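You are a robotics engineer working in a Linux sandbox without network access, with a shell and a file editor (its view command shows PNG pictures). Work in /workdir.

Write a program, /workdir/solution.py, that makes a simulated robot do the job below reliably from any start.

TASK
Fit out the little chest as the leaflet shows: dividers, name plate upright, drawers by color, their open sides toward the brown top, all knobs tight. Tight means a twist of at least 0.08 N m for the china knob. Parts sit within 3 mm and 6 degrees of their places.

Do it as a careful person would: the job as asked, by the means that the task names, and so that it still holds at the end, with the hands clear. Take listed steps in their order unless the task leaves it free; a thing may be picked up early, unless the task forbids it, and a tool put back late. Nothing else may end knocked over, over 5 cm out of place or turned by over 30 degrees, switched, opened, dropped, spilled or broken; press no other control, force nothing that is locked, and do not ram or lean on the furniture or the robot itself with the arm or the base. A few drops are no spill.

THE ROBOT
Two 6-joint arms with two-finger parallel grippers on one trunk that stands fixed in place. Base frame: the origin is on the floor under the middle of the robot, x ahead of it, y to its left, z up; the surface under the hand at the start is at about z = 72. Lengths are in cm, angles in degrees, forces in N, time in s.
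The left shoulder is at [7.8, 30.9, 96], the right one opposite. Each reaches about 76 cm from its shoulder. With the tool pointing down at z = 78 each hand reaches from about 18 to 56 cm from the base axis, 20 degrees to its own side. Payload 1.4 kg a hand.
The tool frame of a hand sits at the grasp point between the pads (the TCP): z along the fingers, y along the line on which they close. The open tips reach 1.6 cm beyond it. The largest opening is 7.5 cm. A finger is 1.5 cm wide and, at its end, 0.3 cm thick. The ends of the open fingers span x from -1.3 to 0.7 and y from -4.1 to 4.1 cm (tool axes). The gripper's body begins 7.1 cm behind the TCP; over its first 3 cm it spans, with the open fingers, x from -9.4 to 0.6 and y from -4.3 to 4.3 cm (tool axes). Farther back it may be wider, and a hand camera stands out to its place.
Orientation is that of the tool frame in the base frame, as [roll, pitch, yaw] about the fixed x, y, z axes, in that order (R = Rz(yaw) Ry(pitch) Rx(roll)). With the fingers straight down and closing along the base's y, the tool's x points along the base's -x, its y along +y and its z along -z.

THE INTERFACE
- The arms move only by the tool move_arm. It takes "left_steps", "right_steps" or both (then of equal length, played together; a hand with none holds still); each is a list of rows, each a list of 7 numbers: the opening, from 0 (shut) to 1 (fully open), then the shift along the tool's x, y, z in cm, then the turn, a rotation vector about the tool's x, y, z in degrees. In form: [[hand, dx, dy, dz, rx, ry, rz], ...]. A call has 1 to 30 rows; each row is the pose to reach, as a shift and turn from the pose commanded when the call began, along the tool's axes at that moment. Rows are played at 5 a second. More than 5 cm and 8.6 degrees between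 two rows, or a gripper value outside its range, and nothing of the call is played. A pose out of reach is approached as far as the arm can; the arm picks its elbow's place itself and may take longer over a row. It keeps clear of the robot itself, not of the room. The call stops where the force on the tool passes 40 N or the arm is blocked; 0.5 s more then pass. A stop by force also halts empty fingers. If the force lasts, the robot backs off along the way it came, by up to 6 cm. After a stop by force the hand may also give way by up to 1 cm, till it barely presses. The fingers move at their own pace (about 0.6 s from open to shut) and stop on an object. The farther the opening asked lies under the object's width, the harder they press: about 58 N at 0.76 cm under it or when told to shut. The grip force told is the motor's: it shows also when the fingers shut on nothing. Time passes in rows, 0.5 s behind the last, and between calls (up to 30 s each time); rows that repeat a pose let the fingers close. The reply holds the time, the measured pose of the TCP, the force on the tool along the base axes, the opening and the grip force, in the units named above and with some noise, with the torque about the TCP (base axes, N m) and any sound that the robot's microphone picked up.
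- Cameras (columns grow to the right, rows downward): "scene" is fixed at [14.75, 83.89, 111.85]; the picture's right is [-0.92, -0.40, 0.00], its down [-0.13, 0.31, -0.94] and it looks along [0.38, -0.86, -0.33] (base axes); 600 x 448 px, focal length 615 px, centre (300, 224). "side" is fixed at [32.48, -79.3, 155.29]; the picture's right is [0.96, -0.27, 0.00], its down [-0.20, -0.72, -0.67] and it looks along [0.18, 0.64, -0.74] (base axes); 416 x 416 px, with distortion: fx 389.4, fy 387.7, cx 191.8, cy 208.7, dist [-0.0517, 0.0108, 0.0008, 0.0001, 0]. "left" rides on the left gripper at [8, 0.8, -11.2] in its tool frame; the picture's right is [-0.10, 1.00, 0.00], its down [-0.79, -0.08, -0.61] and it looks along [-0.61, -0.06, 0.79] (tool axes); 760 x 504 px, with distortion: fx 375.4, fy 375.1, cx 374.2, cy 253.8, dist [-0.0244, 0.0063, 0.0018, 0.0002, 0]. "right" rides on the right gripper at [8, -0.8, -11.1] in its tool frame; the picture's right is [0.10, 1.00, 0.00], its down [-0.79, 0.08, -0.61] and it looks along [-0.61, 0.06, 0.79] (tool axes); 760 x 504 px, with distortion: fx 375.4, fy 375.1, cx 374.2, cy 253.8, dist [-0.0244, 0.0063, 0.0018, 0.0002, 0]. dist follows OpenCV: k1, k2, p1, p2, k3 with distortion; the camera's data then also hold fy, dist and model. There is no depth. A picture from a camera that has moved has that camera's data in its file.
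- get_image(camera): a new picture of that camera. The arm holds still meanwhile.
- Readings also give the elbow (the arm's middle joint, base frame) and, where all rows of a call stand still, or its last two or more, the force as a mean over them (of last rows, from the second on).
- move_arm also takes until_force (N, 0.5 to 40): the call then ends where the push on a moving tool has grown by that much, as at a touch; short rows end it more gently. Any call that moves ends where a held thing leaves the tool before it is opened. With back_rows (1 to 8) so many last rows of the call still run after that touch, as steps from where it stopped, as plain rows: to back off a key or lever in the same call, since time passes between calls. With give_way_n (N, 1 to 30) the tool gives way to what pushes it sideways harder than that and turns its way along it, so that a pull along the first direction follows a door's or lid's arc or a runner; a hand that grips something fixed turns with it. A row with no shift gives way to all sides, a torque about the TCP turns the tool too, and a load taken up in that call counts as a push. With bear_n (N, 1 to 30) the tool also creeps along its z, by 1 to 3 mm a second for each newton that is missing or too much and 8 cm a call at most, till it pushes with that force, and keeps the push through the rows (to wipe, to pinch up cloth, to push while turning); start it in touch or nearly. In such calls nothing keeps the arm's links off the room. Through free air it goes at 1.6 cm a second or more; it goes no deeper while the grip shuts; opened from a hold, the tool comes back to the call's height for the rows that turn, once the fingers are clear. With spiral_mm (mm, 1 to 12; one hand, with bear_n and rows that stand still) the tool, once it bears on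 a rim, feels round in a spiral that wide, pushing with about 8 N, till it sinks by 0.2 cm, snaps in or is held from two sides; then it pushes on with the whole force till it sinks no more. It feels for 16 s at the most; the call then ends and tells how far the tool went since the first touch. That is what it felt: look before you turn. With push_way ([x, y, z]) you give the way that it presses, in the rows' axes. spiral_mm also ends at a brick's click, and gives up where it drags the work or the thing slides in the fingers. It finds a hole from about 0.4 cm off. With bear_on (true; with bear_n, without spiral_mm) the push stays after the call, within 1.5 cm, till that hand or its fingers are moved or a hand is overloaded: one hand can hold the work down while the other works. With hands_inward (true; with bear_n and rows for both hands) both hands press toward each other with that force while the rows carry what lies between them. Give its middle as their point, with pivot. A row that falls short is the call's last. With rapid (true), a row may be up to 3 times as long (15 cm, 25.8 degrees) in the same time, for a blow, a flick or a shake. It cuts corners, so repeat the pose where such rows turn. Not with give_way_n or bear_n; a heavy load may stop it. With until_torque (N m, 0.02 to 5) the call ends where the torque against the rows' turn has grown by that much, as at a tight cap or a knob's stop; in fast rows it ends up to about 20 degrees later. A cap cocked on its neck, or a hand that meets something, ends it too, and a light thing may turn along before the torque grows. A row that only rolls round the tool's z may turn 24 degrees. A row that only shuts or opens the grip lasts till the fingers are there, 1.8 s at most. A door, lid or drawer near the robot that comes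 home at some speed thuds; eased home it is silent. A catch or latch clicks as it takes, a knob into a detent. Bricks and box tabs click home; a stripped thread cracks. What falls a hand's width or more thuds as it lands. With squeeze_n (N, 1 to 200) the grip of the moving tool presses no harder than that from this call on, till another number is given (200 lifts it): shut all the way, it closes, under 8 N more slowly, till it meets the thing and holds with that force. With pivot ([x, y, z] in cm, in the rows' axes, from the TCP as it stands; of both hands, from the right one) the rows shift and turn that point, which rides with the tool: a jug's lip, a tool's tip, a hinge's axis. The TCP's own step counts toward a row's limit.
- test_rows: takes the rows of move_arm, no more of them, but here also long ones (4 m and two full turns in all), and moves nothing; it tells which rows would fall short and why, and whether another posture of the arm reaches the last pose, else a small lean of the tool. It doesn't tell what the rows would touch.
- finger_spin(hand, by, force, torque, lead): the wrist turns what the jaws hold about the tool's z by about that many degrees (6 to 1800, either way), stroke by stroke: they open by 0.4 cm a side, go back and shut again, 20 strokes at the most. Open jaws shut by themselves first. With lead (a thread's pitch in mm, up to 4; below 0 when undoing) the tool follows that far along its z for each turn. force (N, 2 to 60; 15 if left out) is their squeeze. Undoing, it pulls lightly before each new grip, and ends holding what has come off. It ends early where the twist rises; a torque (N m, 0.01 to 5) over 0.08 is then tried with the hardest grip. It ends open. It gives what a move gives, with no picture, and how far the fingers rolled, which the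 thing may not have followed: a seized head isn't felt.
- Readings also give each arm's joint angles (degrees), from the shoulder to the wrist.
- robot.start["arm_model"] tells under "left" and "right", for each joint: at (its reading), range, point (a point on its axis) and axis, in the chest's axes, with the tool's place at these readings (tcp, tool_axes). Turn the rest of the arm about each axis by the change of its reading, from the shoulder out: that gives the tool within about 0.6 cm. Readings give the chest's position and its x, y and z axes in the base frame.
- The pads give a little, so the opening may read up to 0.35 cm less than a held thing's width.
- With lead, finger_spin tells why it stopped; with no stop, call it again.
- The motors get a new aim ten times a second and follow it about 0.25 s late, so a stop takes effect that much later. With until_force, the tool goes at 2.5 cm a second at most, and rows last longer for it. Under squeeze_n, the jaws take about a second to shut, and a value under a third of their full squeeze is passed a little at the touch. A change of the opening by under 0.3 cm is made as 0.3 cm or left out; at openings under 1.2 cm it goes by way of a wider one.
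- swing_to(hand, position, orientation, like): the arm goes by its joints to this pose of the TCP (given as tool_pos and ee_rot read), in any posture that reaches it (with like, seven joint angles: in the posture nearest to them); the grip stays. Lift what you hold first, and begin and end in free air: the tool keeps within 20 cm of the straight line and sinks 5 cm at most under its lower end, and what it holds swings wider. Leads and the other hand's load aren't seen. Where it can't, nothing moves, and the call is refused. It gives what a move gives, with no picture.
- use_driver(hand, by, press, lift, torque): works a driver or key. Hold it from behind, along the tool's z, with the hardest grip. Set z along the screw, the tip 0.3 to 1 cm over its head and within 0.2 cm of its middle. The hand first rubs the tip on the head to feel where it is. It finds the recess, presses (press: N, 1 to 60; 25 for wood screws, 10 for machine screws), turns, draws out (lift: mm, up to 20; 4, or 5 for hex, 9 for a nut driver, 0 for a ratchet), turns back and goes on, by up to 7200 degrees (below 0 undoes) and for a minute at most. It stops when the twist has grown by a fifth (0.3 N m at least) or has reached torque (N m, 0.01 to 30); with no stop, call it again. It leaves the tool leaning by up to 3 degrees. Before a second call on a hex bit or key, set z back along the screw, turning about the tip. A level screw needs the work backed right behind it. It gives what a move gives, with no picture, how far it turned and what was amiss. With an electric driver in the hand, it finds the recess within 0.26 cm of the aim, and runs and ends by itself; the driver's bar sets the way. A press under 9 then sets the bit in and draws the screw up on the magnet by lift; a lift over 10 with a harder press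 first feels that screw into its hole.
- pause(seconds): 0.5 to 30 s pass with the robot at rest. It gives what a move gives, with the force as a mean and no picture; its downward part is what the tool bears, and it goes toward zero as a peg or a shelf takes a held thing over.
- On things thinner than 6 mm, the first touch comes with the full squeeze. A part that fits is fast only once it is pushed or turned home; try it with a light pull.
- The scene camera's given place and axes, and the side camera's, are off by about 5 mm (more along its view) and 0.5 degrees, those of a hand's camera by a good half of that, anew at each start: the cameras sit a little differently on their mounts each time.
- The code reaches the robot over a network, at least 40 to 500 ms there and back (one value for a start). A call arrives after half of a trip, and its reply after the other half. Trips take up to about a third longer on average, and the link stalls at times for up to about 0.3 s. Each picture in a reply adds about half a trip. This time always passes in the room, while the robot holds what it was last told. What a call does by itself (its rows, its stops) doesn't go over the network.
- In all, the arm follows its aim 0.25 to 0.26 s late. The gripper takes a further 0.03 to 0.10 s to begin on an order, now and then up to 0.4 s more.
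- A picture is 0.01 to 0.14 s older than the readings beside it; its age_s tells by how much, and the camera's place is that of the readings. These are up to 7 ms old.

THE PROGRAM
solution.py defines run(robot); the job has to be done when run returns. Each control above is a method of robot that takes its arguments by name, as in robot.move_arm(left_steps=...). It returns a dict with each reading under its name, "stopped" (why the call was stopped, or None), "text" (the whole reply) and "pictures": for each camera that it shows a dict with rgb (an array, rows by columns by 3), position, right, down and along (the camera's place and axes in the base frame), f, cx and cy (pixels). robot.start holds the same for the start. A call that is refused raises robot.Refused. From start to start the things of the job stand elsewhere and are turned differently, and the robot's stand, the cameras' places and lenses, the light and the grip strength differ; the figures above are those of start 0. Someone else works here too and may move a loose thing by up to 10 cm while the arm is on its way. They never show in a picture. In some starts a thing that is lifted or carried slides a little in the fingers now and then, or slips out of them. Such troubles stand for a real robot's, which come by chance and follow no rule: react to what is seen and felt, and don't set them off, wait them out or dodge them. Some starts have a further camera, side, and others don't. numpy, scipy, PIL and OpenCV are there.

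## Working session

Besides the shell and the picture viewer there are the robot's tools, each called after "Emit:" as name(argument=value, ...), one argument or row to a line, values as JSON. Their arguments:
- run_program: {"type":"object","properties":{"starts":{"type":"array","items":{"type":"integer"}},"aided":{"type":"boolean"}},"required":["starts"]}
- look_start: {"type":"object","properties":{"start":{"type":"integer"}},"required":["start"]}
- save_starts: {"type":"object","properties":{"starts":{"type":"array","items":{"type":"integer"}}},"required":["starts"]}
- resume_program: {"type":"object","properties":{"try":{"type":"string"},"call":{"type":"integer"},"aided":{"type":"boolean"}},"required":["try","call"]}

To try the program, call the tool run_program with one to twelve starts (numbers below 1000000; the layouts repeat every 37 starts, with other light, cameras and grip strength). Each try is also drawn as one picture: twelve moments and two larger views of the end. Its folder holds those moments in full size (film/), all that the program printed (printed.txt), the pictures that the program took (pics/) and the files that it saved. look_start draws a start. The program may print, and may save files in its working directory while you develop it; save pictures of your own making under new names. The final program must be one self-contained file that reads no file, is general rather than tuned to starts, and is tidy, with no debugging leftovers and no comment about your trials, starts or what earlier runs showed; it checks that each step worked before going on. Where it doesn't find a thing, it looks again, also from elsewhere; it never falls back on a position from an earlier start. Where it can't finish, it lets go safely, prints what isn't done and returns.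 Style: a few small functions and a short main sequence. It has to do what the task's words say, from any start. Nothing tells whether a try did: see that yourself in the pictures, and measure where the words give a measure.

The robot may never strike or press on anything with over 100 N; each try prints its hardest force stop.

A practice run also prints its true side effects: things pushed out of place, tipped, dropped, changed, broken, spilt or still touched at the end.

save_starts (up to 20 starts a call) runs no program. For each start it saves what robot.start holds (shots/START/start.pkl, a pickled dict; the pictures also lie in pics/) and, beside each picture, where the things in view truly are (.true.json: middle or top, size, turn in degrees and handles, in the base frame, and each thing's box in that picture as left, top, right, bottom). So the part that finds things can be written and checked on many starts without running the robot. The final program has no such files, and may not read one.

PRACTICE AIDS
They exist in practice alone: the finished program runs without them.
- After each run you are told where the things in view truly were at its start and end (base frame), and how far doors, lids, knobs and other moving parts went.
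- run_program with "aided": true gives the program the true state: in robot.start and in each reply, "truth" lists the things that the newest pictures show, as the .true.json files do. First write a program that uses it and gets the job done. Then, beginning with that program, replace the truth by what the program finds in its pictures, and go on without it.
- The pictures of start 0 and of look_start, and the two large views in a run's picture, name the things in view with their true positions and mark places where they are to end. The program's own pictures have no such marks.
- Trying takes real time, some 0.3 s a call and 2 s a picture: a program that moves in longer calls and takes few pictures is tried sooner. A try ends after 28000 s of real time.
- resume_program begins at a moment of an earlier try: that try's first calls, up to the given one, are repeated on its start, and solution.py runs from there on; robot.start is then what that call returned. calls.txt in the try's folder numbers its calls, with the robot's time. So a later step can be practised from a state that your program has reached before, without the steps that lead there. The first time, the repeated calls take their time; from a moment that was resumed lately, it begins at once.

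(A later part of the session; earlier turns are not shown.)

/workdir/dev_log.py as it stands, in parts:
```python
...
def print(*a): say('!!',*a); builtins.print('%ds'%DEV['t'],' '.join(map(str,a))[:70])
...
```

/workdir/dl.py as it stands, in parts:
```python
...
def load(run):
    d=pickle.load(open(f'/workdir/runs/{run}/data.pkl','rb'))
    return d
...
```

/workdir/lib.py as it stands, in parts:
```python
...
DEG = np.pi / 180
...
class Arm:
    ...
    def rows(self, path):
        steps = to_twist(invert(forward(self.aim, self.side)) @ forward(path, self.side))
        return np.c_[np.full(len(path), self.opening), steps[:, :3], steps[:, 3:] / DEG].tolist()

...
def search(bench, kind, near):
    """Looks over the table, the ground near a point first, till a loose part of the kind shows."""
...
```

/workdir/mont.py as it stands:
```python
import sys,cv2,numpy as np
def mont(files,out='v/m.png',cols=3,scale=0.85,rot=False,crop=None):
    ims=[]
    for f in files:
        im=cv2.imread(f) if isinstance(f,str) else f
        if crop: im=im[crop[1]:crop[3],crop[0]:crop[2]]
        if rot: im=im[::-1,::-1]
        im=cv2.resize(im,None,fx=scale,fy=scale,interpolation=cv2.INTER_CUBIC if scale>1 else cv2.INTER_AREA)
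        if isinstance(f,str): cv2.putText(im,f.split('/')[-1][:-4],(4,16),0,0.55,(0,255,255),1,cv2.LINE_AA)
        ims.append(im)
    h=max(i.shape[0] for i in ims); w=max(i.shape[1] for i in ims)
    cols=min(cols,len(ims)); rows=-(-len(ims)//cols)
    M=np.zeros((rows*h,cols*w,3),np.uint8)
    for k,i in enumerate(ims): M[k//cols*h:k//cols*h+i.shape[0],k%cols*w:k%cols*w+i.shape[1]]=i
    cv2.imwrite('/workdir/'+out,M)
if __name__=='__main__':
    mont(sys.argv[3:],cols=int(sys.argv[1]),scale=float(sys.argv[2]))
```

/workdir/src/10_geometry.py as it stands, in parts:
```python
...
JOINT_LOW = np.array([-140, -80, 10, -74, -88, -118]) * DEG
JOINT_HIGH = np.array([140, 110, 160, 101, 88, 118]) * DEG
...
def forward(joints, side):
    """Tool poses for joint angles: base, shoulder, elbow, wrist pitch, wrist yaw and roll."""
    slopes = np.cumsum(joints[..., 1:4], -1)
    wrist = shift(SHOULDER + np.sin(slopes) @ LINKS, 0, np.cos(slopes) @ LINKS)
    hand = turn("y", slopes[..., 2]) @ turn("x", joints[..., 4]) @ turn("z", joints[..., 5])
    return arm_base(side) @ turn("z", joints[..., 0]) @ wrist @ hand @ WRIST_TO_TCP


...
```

```bash
cd /workdir; ls runs/042_start148/film; python - <<'E'
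import cv2,glob
from mont import mont
ims=[]
for r in sorted(glob.glob('runs/042_start*')):
    im=cv2.imread(r+'/film.png'); print(im.shape); break
E
```

```text
00_0s.png
01_57s.png
02_164s.png
03_261s.png
04_413s.png
05_643s.png
06_980s.png
07_1212s.png
08_1492s.png
09_1850s.png
10_2395s.png
11_2946s.png
(1000, 1280, 3)
```

```bash
cd /workdir; sed -n '1,/CP 3/p' runs/042_start149/log.txt | cut -c1-170 | head -120
```

```text
71/132s CP 0 stock
71/132s stock 17
71/132s DRAG [37.72 11.41] -90 right w1.2 slant0 lean0 roll40 room15 -> stand [33.7  9.4] l0 yaw -105
75/168s   sight #32 [ 0.42  0.01 -0.15] paint 1.00
77/170s   sight #33 [ 0.1  -0.04 -0.03] paint 1.00
79/177s   grasped [-0.09  0.09 -0.18 -0.19 -0.38 -0.13] gap 1.19
87/189s DRAG [34.42  9.15] -106 None
87/189s CP 1 long divider
95/209s  close q0.87 vote inf pics [35, 36]
95/209s LOCATE long divider [ 52.6 -22.5  75.1] l0 y92 
95/209s  plan right w0.5 slant0 lean0 roll-87 room23 -> SEAT [34.4  9.1] l0
100/216s   sight #37 [ 0.38  0.76 -0.13] paint 0.99
102/217s   sight #38 [ 0.01 -0.55 -0.05] paint 0.96
104/223s   grasped [-0.1  -0.09 -0.03  0.21 -0.08 -0.1 ] gap 0.41
107/226s   held #39 q[0.66 0.67] [ 0.2  0.  -0.1  0.1  0.2  0.1] gap 0.41
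110/235s   SIDE #40 [np.float64(0.75)] [-0.43 -0.19  0.13 -0.47  0.28 -0.93]
115/245s    #41 off [ 0.22 -0.59  7.44 -0.34 -5.5  -0.77] cq0.90 [ 0.  -0.2  0.3] q[0.79] [ 0.2 -0.  -0.   0.  -0.   0. ] 
117/251s    #42 off [-0.08  0.33  6.2   0.56 -4.08  0.4 ] cq0.89 [ 0.1  0.2 -0.2] q[0.77] [ 0.2 -0.  -0.  -0.   0.  -0. ] 
119/257s    #43 off [ 0.33 -0.03  4.8  -0.28 -5.01  0.06] cq0.88 [ 0.  0. -0.]  
121/263s    #44 off [ 0.07 -0.02  3.64  0.19  0.69 -0.44] cq0.87 [ 0.1 -0.1  0.3]  
122/266s    sink [ 0.23 -0.02  2.63 -0.22 -0.53  0.01] 
123/269s    sink [ 0.24 -0.1   1.87 -0.22 -0.64 -0.09] 
124/271s    sink [ 0.16 -0.05  0.92 -0.27 -0.33 -0.28] 
125/274s    sink [ 0.28 -0.08  0.34 -0.14 -0.54 -0.19] 
125/274s   let go tz 0.00 [2.9, 4.7, -0.2]
128/277s   HEIGHT #45 long divider -0.03 
128/277s DRAG [34.28  9.  ] -106 None
128/277s CP 2 short divider
137/300s  close q0.80 vote inf pics [46, 47]
137/300s LOCATE short divider [ 43.2 -26.5  75.1] l0 y2 
137/300s  plan right w0.5 slant0 lean0 roll1 room38 -> SEAT [35.1 11.8] l0
142/307s   sight #48 [-0.04  0.12 -0.04] paint 0.99
144/308s   sight #49 [ 0.07  0.02 -0.04] paint 0.98
146/315s   grasped [-0.04 -0.02 -0.02 -0.12 -0.21 -0.02] gap 0.43
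149/317s   held #50 q[0.9] [-0.1  0.   0.1 -0.1  0.8 -0.1] gap 0.43
152/323s   SIDE #51 [np.float64(0.65)] [-0.29 -0.05  0.05 -0.3   1.06 -0.12]
158/337s    #52 off [ 0.66  0.36  7.04 -0.43 -8.8  -0.14] cq0.80 [-0.2  0.6 -0. ] q[0.76] [-0.2  0.   0.2  0.3  0.4  0.1] 
160/343s    #53 off [ 0.73  0.23  6.23  0.46 -8.31  0.05] cq0.82 [ 0.   0.4 -0.1] q[0.79] [-0.2  0.   0.3  0.3  0.4  0.1] 
162/349s    #54 off [-0.09 -0.06  5.   -0.03 -7.81  0.2 ] cq0.72 [-0.   0.2 -0.1]  
165/352s    #55 off [-0.19 -0.08  7.37 -0.04 -7.83 -0.39] cq0.77 [-0.1  0.1  0.1] q[0.68] [-0.1 -0.  -0.   0.   0.2  0.5] 
167/358s    #56 off [-0.16  0.06  6.56  0.22 -8.23 -0.23] cq0.75 [-0.  -0.2  0.1] q[0.68] [-0.1 -0.  -0.   0.   0.2  0.5] 
169/364s    #57 off [-0.4  -0.35  5.19 -0.42 -7.4   0.08] cq0.71 [ 0.1 -0.2 -0.2]  
172/367s    #58 off [-0.02  0.33  6.09  0.69 -8.08 -0.17] cq0.75 [-0.1  0.   0.1] q[0.7] [-0.1 -0.  -0.1  0.2  0.2  0.7] 
174/373s    #59 off [ 0.27  0.    6.77  0.25 -8.28  0.21] cq0.78 [ 0.1  0.3 -0.1] q[0.67 0.77] [-0.1 -0.  -0.1  0.1  0.3  0.7] 
176/380s    #60 off [-0.17 -0.13  5.21 -0.58 -7.4   0.12] cq0.72 [ 0.1 -0.5 -0.1]  
182/393s   SIDE #61 [np.float64(0.68)] [-0.76 -0.05 -0.33 -0.25  6.24 -0.2 ]
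188/407s    #62 off [ 0.23 -0.61  7.56 -2.82 -6.61  0.28] cq0.80 [-0.1  0.6  0.3] q[0.78] [0.  0.  0.1 0.3 6.4 0.1] 
190/413s    #63 off [ 0.78 -1.17  7.05 -3.35 -7.2   0.07] cq0.81 [-0.   0.2 -0.1] q[0.8] [-0.   0.   0.1  0.4  6.3  0.2] 
192/419s    #64 off [ 0.73 -1.78  7.23 -4.44 -6.7   0.54] cq0.83 [ 0.1  0.2 -0.1] q[0.84] [-0.   0.   0.1  0.3  6.3  0.1] 
194/425s    #65 off [ 0.49 -1.7   6.04 -3.96 -6.74  0.07] cq0.79 [-0.1 -0.   0.2] q[0.78] [0.  0.  0.1 0.3 6.5 0.1] 
196/431s    #66 off [ 0.55  0.11  4.04  1.23 -9.17 -0.49] cq0.86 [ 0.9 -0.2  0.6]  
199/434s    #67 off [ 0.05 -0.97  5.77 -1.75 -8.21  0.11] cq0.81 [ 0.   0.2 -0. ] q[0.81] [ 0.  -0.   0.1  0.4  6.   0.1] 
201/440s    #68 off [-0.97 -1.85  6.91 -4.02 -6.16  0.19] cq0.74 [-0.  -0.1  0. ] q[0.84] [0.  0.  0.1 0.3 6.  0.1] 
206/450s    #69 off [-0.07  1.3   7.14  1.56 -8.69 -0.33] cq0.79 [ 0.1 -0.7  0.1] q[0.86] [ 0.1 -0.   0.   0.2  5.8  0.1] 
208/456s    #70 off [ 0.65  1.79  6.88  3.   -8.88  0.08] cq0.85 [ 0.  -0.1 -0.2] q[0.87] [ 0.1 -0.  -0.1  0.1  6.3  0.1] 
210/463s    #71 off [ 0.61  1.97  4.82  2.69 -9.69 -0.53] cq0.86 [-0.  -0.3  0.1]  
216/470s    #72 off [ 0.84  1.82  6.61  3.33 -9.18 -0.14] cq0.87 [-0.   0.3 -0.1] q[0.81] [ 0.1 -0.  -0.1  0.1  6.3  0.1] 
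218/476s    #73 off [ 0.87  1.36  6.78  2.18 -9.07 -0.24] cq0.87 [ 0.1  0.2 -0.1] q[0.84] [ 0.  -0.  -0.   0.3  6.5  0.1] 
220/482s    #74 off [ 0.62  0.56  6.4   1.01 -9.11 -0.06] cq0.83 [-0.   0.2  0.1] q[0.81] [0.  0.  0.1 0.2 6.  0.1] 
222/488s    #75 off [-0.25 -0.28  5.19 -0.24 -7.68  0.08] cq0.79 [-0.   0.1 -0. ]  
228/501s   SIDE #76 [np.float64(0.71)] [-0.29 -0.03 -0.34 -0.07  4.93 -0.12]
234/515s    #77 off [-1.01 -1.26  8.88 -5.39 -4.85  0.79] cq0.79 [ 0.  -0.2  0.2] q[0.73] [ 0.1 -0.   0.1 -0.1 11.2 -0.1] 
236/521s    #78 off [-0.8  -1.87  8.7  -5.99 -4.66  0.88] cq0.80 [-0.   0.1  0. ] q[0.83] [ 0.2 -0.  -0.1 -0.2 11.6 -0.2] 
241/531s    #79 off [ 0.28  0.44  8.21 -2.11 -7.56  0.13] cq0.85 [ 0.2 -0.3 -0.2] q[0.83] [ 0.1 -0.   0.1  0.1 10.9 -0. ] 
244/538s    #80 off [ 0.69  1.38  4.7   1.42 -9.15 -0.2 ] cq0.88 [-0.1  0.2  0. ]  
245/540s !! short divider: it doesn't enter the grooves
251/552s   SIDE #81 [np.float64(0.69)] [ 0.04 -0.04  0.01 -0.22 -0.81 -0.17]
265/578s CP 3 short divider
```

```bash
cd /workdir; python - <<'E'
from c5 import *
d=load('042_start149')
for i in list(range(52,84))+[92,93]:
    e=d['log'][i]; print(i,e['call'],e['h'],(e['joints']/DEG).round(1),((e['aim']-e['joints'])/DEG).round(1),forward(e['joints'],-1 if e['h']=='right' else 1)[:3,3].round(1))
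print(JOINT_LOW/DEG,JOINT_HIGH/DEG)
E
sed -n 186,197p runs/042_start149/calls.txt | cut -c1-300; ls runs/042_start149/film; sed -n '/arm.s build/,$p' src/10_geometry.py; sed -n '1,/^class Arm/p' src/30_arm.py
```

```text
52 158 right [  56.    62.    27.9   86.1   -7.9 -110.8] [ 0.   0.2 -0.3  0.1 -0.6  0. ] [37.5 13.6 84.1]
53 160 right [  56.1   64.9   24.1   87.7   -7.  -110.9] [-0.1  0.3 -1.2  0.7 -0.4 -0.2] [37.9 13.7 83.4]
54 162 right [  55.2   66.6   23.9   85.7   -6.7 -111.8] [ 0.1 -0.3  2.1 -1.5 -0.5  0.2] [38.9 13.7 82.1]
55 165 right [  55.1   66.6   19.2   90.1   -6.7 -111.7] [ 0.1  0.3  0.3  0.  -0.6  0.1] [39.1 13.7 84.2]
56 167 right [  55.2   66.3   21.4   88.6   -6.9 -111.9] [ 0.  -0.3  0.1 -0.1 -0.3 -0.1] [38.8 13.7 83.4]
57 169 right [  55.4   65.3   26.4   83.6   -6.5 -111.8] [ 0.   0.2  1.9 -1.3 -0.6 -0.1] [38.9 13.9 82.1]
58 172 right [  55.5   65.4   24.2   87.2   -6.7 -111.8] [ 0.  -0.8  0.3 -0.2 -0.7  0.1] [38.5 13.5 83. ]
59 174 right [  55.5   66.1   21.4   89.    -6.9 -112.1] [ 0.  -0.3  0.4 -0.3 -0.3  0.1] [38.5 13.8 83.5]
60 176 right [  55.7   63.5   30.    81.8   -6.6 -111.6] [-0.2  0.7  1.2 -0.9 -0.6 -0.2] [38.4 13.7 82.1]
61 182 left [-17.9  -6.8 104.4  53.1  29.6  49. ] [-0.3 -0.3  0.   0.1  0.7  0.2] [35.7 14.8 97. ]
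62 188 right [  53.9   68.6   14.5   93.   -12.1 -113.6] [ 0.3  2.1 -2.7  3.4 -1.   0.5] [38.8 14.2 84.4]
63 190 right [  54.2   70.4   11.9   93.3  -12.7 -113. ] [-0.1  0.5 -0.8  1.9 -0.3 -0.1] [38.7 14.8 84. ]
64 192 right [  54.2   71.1   10.1   93.1  -12.5 -113.3] [-0.1  0.5 -0.7  1.8 -0.4 -0. ] [39.  15.3 84.2]
65 194 right [  54.1   73.4    8.1   93.4  -12.5 -113.1] [ 0.  -1.2  0.9  0.6 -0.4 -0.1] [39.2 15.3 83. ]
66 196 right [  53.1   71.8   16.3   92.7  -12.7 -114.5] [-0.   1.4 -2.9  0.2  0.1  0.2] [38.4 12.9 80.6]
67 199 right [  52.9   71.2   13.1   93.5  -12.5 -115.1] [-0.  -1.  -0.   2.7  0.1 -0.1] [39.3 13.6 82.6]
68 201 right [  52.7   71.1   10.8   93.2  -11.7 -115.2] [ 0.1  0.5 -0.9  2.6 -0.3  0. ] [40.3 14.1 83.9]
69 206 right [  52.9   65.2   22.2   93.5  -11.8 -115. ] [-0.1  3.6 -6.9  2.7 -0.4 -0.2] [38.1 11.7 83.7]
70 208 right [  53.6   64.5   24.3   93.5  -12.1 -114.6] [-0.   1.4 -2.8 -0.2 -0.3 -0. ] [37.2 11.5 83.3]
71 210 right [  53.5   63.    32.    87.1  -12.8 -114.2] [-0.2  2.4 -3.1 -2.2  0.1 -0.4] [36.8 11.3 81.3]
72 216 right [  53.8   64.7   24.4   93.3  -12.2 -114.2] [ 0.1  0.9 -2.3 -2.  -0.4  0.1] [36.9 11.6 83.1]
73 218 right [  53.5   65.2   23.2   93.3  -12.6 -114.4] [ 0.   0.7 -1.6 -0.4 -0.2 -0. ] [37.3 11.9 83.3]
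74 220 right [  53.4   67.1   20.1   93.2  -12.4 -114.6] [-0.1  0.5 -1.4  0.5 -0.3 -0.1] [37.9 12.5 83. ]
75 222 right [  53.1   69.1   18.7   90.9  -11.6 -114.9] [-0.1  1.8 -0.7 -0.5 -0.5 -0.1] [39.  13.  81.9]
76 228 left [-17.9  -7.  103.7  54.3  29.8  49. ] [-0.3 -0.1  0.7 -1.1  0.5  0.3] [35.5 14.8 97.3]
77 234 right [  51.3   66.2   16.1   93.2  -16.  -117.5] [ 0.4  3.4 -5.7  8.8 -0.9  0.4] [39.7 13.5 85.8]
78 236 right [  51.8   67.7   13.7   93.5  -16.4 -117. ] [-0.1  1.4 -2.4  4.6 -0.4 -0.1] [39.6 14.2 85.6]
79 241 right [  51.6   63.8   22.2   93.5  -16.9 -116.8] [-0.1  3.3 -6.3  4.3 -0.4 -0.1] [38.1 12.2 85. ]
80 244 right [  51.6   68.4   21.7   93.2  -16.8 -116.8] [ -0.1   8.2 -14.8   5.2  -0.1  -0.1] [37.7 11.7 81.1]
81 251 left [-17.8  -6.4 103.8  53.2  29.7  48.7] [-0.4 -0.7  0.6 -0.1  0.6  0.6] [35.9 14.8 97.1]
82 255 right [36.4 53.7 52.9 62.6  8.3 33.3] [ 0.4  3.9 -6.9 -1.9 -1.3  0.6] [44.9 -1.3 79.9]
83 265 right [ 55.2  47.9  51.5  74.3  -3.8 -96.7] [ 0.1 -0.1  0.5 -0.3 -0.6 -0.5] [37.   8.9 85.6]
92 300 right [58.9 37.3 72.  59.4 12.5 70.6] [-0.2  0.6  0.4 -0.5  0.1  0. ] [29.   8.9 84.3]
93 302 right [58.8 38.5 72.4 59.2 12.8 71.1] [-0.1 -0.3 -0.  -0.  -0.   0. ] [28.9  8.5 83.2]
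[-140.  -80.   10.  -74.  -88. -118.] [140. 110. 160. 101.  88. 118.]
186 406.5 s move_arm
187 407.7 s move_arm
188 408.0 s get_image
189 413.8 s move_arm
190 414.0 s get_image
191 419.4 s move_arm
192 419.7 s get_image
193 425.2 s move_arm
194 425.4 s get_image
195 431.2 s move_arm
196 431.5 s get_image
197 433.7 s move_arm
00_0s.png
01_40s.png
02_79s.png
03_164s.png
04_241s.png
05_343s.png
06_482s.png
07_675s.png
08_889s.png
09_1098s.png
10_1312s.png
11_1485s.png
# ---------------------------------------------------------------- the arm's build

SHOULDER = 2.0
LINKS = np.array([26.38, 25.24, 7.37])
WRIST_TO_TCP = shift(4.4, 0, 16.64)
JOINT_LOW = np.array([-140, -80, 10, -74, -88, -118]) * DEG
JOINT_HIGH = np.array([140, 110, 160, 101, 88, 118]) * DEG
JOINT_FRICTION = np.array([0.3, 1.2, 0.8, 0.5, 0.6, 0.5]) * DEG


def arm_base(side):
    return shift(6, 30 * side, 96)


def forward(joints, side):
    """Tool poses for joint angles: base, shoulder, elbow, wrist pitch, wrist yaw and roll."""
    slopes = np.cumsum(joints[..., 1:4], -1)
    wrist = shift(SHOULDER + np.sin(slopes) @ LINKS, 0, np.cos(slopes) @ LINKS)
    hand = turn("y", slopes[..., 2]) @ turn("x", joints[..., 4]) @ turn("z", joints[..., 5])
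    return arm_base(side) @ turn("z", joints[..., 0]) @ wrist @ hand @ WRIST_TO_TCP


def backward(poses, side):
    """Joint angles for tool poses. Out of reach, the elbow's angle is negative."""
    wrist = invert(arm_base(side)) @ poses @ invert(WRIST_TO_TCP)
    base = np.arctan2(wrist[..., 1, 3], wrist[..., 0, 3])
    wrist = turn("z", -base) @ wrist
    slope = np.pi - np.arctan2(wrist[..., 0, 2], -wrist[..., 2, 2])
    out = wrist[..., 0, 3] - SHOULDER - LINKS[2] * np.sin(slope)
    up = wrist[..., 2, 3] - LINKS[2] * np.cos(slope)
    bend = (out ** 2 + up ** 2 - LINKS[0] ** 2 - LINKS[1] ** 2) / (2 * LINKS[0] * LINKS[1])
    elbow = np.where(bend > 1, 1 - bend, np.arccos(np.clip(bend, -1, 1)))
    shoulder = np.arctan2(out, up) - np.arctan2(LINKS[1] * np.sin(elbow), LINKS[0] + LINKS[1] * np.cos(elbow))
    side_turn = -np.arcsin(np.clip(wrist[..., 1, 2], -1, 1))
    roll = np.arctan2(wrist[..., 1, 0], wrist[..., 1, 1])
    return np.stack([base, shoulder, elbow, slope - shoulder - elbow, side_turn, roll], -1)


def joint_room(joints):
    """How far the nearest joint is from its end."""
    return np.minimum(joints - JOINT_LOW, JOINT_HIGH - joints).min(-1)


def joint_levers(joints):
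    """The lever of the hand's weight at the shoulder, the elbow and the wrist."""
    slopes = np.cumsum(joints[..., 1:4], -1)
    reaches = np.sin(slopes) * (LINKS + [0, 0, 3])
    return np.cumsum(reaches[..., ::-1], -1)[..., ::-1]


# ---------------------------------------------------------------- an arm

FULL_GAP = 7.5
USUAL_ERRORS = np.r_[np.array([0, 0, -0.5, 0.5, 0, 0, 0.017, 0.031, 0.065]) * DEG, 0.3, 0, 0, 0, -1 * DEG]
ERROR_SPREAD = np.r_[np.array([0.6, 1.2, 1.3, 3.5, 1.5, 3, 0.02, 0.02, 0.03]) * DEG, 1.4, 0.6, 0.6, [0.5 * DEG] * 2]
WOBBLE = np.outer([(-1) ** (row // 2) * (2.2 - 0.22 * (row // 2)) for row in range(18)],
                  JOINT_FRICTION * [1, 1, -1, 1, 1, 1])


def true_joints(joints, errors):
    """The joints' true angles, given their readings and the arm's errors."""
    bent = joints + errors[:6]
    bent[..., 1:4] += joint_levers(joints) * errors[6:9]
    return bent


def stand_error(side, errors):
    return arm_base(side) @ from_twist([*errors[9:], 0]) @ invert(arm_base(side))


def true_pose(joints, side, errors):
    return stand_error(side, errors) @ forward(true_joints(joints, errors), side)


def read_pose(reply, name):
    pose = shift(*reply[name + "_tool_pos"])
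    pose[:3, :3] = Rotation.from_euler("xyz", reply[name + "_ee_rot"], degrees=True).as_matrix()
    return pose


def read_camera(picture):
    pose = shift(*picture["position"])
    pose[:3, :3] = Rotation.from_matrix(np.c_[picture["right"], picture["down"], picture["along"]]).as_matrix()
    return pose


class Arm:
```

View /workdir/runs/042_start149/film.png

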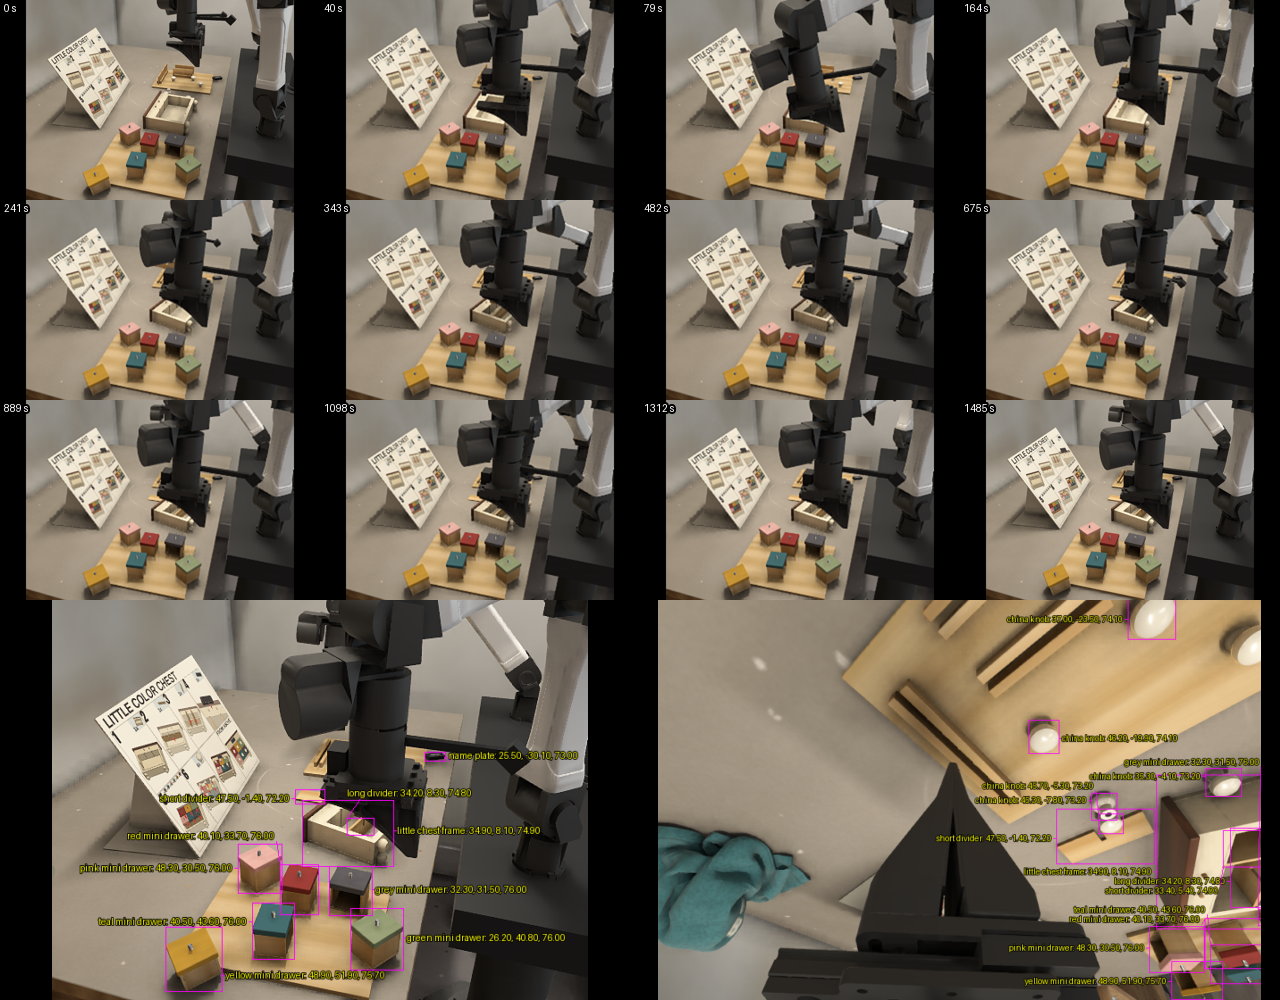

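```bash
cd /workdir; cat > t15.py <<'E'
from c5 import *
import glob,re
J={'left':[],'right':[]}; rows=[]
for r in sorted(glob.glob('runs/04[012]_start*'))+sorted(glob.glob('runs/038_start*')):
    run=r[5:]; d=load(run)
    for e in d['log']: J[e['h']].append(np.r_[e['joints'],e['aim']]/DEG)
    L=open(r+'/log.txt').read()
    for blk in re.split(r'\d+/\d+s CP \d+ ',L)[1:]:
        name=blk.split('\n')[0]
        if 'divider' in name and run[:3]>='041':
            offs=[l for l in blk.split('\n') if ' off [' in l]
            feels=[l for l in offs if ' q[' not in l]
            if offs:
                i=int(re.search(r'#(\d+)',offs[min(1,len(offs)-1)])[1]); e=d['log'][i]
                rows.append((e['joints'][2]/DEG,run,name[:5],e['h'][0],(e['joints']/DEG).round(),len(feels)))
for h in J:
    A=np.array(J[h]); print(h,len(A)); print(np.sort(A[:,:6],0)[[0,2,10,-11,-3,-1]].round(1)); print(A[np.argsort(-A[:,9])[:5]].round(1)[:,[3,9]].T)
for r in sorted(rows,key=lambda r:r[0]): print(*r[1:])
E
python t15.py; python - <<'E'
import pickle,glob
s=pickle.load(open(sorted(glob.glob('/workdir/shots/*/start.pkl'))[0],'rb'))
m=s['arm_model']['right']
print(m if not isinstance(m,dict) else {k:(v if k!='joints' else [(j['at'],j['range']) for j in v]) for k,v in m.items()})
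E
```

```text
left 5197
[[ -76.9  -32.2   13.1   -4.4  -45.6 -114.9]
 [ -75.9  -28.2   15.4   -0.9  -43.4 -113.4]
 [ -69.   -17.8   18.9    9.5  -36.8 -112.2]
 [  52.5   68.6  136.2   95.7   43.9  110.9]
 [  63.3   70.9  138.2   97.8   46.3  114.5]
 [  82.1   72.9  141.9  100.4   52.7  115.6]]
[[100.4  99.   96.6  97.8  95.5]
 [101.4  99.8  97.4  97.   97. ]]
right 5161
[[ -73.8  -22.7    8.1  -21.6  -43.  -117.5]
 [ -58.6  -18.2   10.8  -13.4  -40.1 -116.8]
 [ -42.2  -12.1   16.1    9.6  -37.2 -114.5]
 [  69.4   70.5  139.    96.2   36.7  111. ]
 [  73.    73.   145.1   98.4   44.   111.7]
 [  75.7   74.2  149.3  101.    45.2  112.6]]
[[ 93.2 101.   99.   93.2  98.4]
 [102.  101.6  99.1  98.4  98.2]]
042_start149 short r [  56.   65.   24.   88.   -7. -111.] 7
042_start160 short r [ 55.  64.  26.  88.   6. 102.] 3
041_start135 long  r [59. 60. 35. 80.  3. 67.] 2
041_start114 short r [ 39.  60.  39.  66. -27. -51.] 8
041_start136 long  r [ 40.  57.  41.  80.  -6. -62.] 6
042_start155 long  r [ 44.  57.  41.  81.  -6. -62.] 2
041_start138 long  r [60. 56. 41. 77.  5. 66.] 3
041_start147 long  r [ 48.  56.  42.  79.  -6. -85.] 5
041_start133 short r [ 50.  53.  46.  64. -15. -48.] 2
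041_start114 long  r [53. 53. 47. 71. 10. 48.] 2
041_start114 short r [ 46.  53.  49.  69. -16. -47.] 2
042_start155 short r [45. 53. 49. 73.  2. 29.] 2
041_start136 short r [41. 52. 49. 72.  2. 30.] 2
042_start154 short r [50. 53. 49. 57. 26. 55.] 2
042_start158 short r [46. 52. 49. 75.  8. 52.] 2
041_start138 short r [ 50.  51.  50.  61. -14. -32.] 2
041_start135 short r [ 50.  51.  50.  59. -11. -31.] 2
041_start133 long  r [60. 51. 51. 70.  5. 50.] 2
041_start142 short r [ 34.  51.  51.  73.  -6. -38.] 2
041_start136 short r [49. 51. 52. 61. 11. 37.] 2
042_start162 long  r [57. 51. 52. 75.  2. 57.] 2
041_start147 short r [48. 50. 53. 66. -1.  6.] 2
041_start147 short r [48. 50. 53. 66. -1.  6.] 13
042_start155 short r [53. 51. 54. 61. 10. 36.] 2
042_start153 long  r [48. 51. 54. 78.  5. 53.] 2
041_start133 short r [ 57.  49.  54.  67.  -6. -42.] 3
041_start140 short r [ 46.  49.  55.  80.   8. 107.] 2
042_start154 long  r [ 35.  48.  55.  63. -11. -45.] 3
041_start128 short r [  54.   48.   56.   77.   -8. -108.] 2
042_start150 short r [ 44.  48.  57.  70.  -7. -49.] 2
042_start154 short r [43. 47. 58. 60. 16. 51.] 3
042_start162 short r [ 55.  47.  58.  67.  -7. -35.] 2
042_start153 short r [ 38.  47.  60.  63. -13. -45.] 2
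042_start153 short r [ 47.  46.  61.  71.  -5. -39.] 2
042_start162 short r [ 47.  46.  61.  57. -14. -42.] 2
042_start148 short r [ 29.  44.  64.  69.  -8. -92.] 2
041_start135 short r [ 56.  44.  64.  51. -10. -25.] 2
042_start160 short r [ 53.  44.  64.  67. -11. -80.] 2
041_start142 long  r [42. 45. 64. 69.  5. 59.] 3
041_start138 short r [ 56.  44.  65.  53. -13. -27.] 2
042_start158 long  r [ 39.  43.  66.  69.  -2. -45.] 3
041_start142 short r [ 40.  42.  67.  65.  -5. -32.] 2
042_start158 short r [41. 42. 69. 66.  8. 46.] 2
042_start160 long  r [55. 42. 69. 61. -1. 11.] 2
042_start149 long  r [ 56.  41.  69.  60.  -1. -21.] 2
041_start147 short r [56. 40. 70. 48.  3. 13.] 3
042_start161 short r [ 39.  41.  70.  63.  -6. -28.] 2
042_start150 long  r [51. 40. 72. 65.  4. 48.] 2
042_start149 short r [59. 38. 72. 59. 13. 71.] 2
042_start161 long  r [48. 39. 73. 67.  3. 71.] 2
042_start150 short r [ 49.  38.  74.  62.  -6. -44.] 2
041_start140 short r [ 51.  38.  74.  74.  12. 111.] 3
041_start127 short r [44. 36. 76. 61.  7. 69.] 2
041_start128 short r [  51.   36.   78.   68.   -8. -111.] 2
042_start161 short r [ 47.  35.  79.  59.  -5. -21.] 2
041_start140 long  r [47. 33. 84. 60.  1. 18.] 2
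042_start148 short r [ 29.  31.  85.  61.  -7. -92.] 2
041_start128 long  r [ 53.  32.  86.  56.  -2. -18.] 2
042_start148 long  r [32. 29. 88. 55.  2.  1.] 2
041_start127 short r [40. 25. 94. 54.  7. 66.] 2
041_start127 long  r [ 37.  26.  95.  53.  -4. -26.] 2
{'at': [26.47, 8.59, 0.0, 86.15, 85.02, 89.34, 26.47], 'range': [[-148.0, 173.0], [-88.0, 118.0], [0.0, 0.0], [2.0, 175.0], [-88.0, 88.0], [2.0, 178.0], [-118.0, 118.0]], 'point': [[6.0, -30.0, -4.09], [7.79, -29.11, 0.0], [7.79, -29.11, 0.0], [11.32, -27.35, 26.1], [33.62, -16.25, 30.06], [37.19, -14.48, 22.68], [33.64, -16.19, 19.13]], 'axis': [[0.0, 0.0, 1.0], [-0.4457, 0.8952, 0.0], [0.0, 0.0, 0.0], [-0.4457, 0.8952, 0.0], [-0.4457, 0.8952, 0.0], [-0.8952, -0.4457, -0.0042], [-0.0014, 0.0121, -0.9999]], 'slides': [False, False, False, False, False, False, False], 'tcp': [29.23, -16.03, 6.04], 'tool_axes': [[-1.0, 0.0, 0.0014], [0.0, 0.9999, 0.0121], [-0.0014, 0.0121, -0.9999]]}
```

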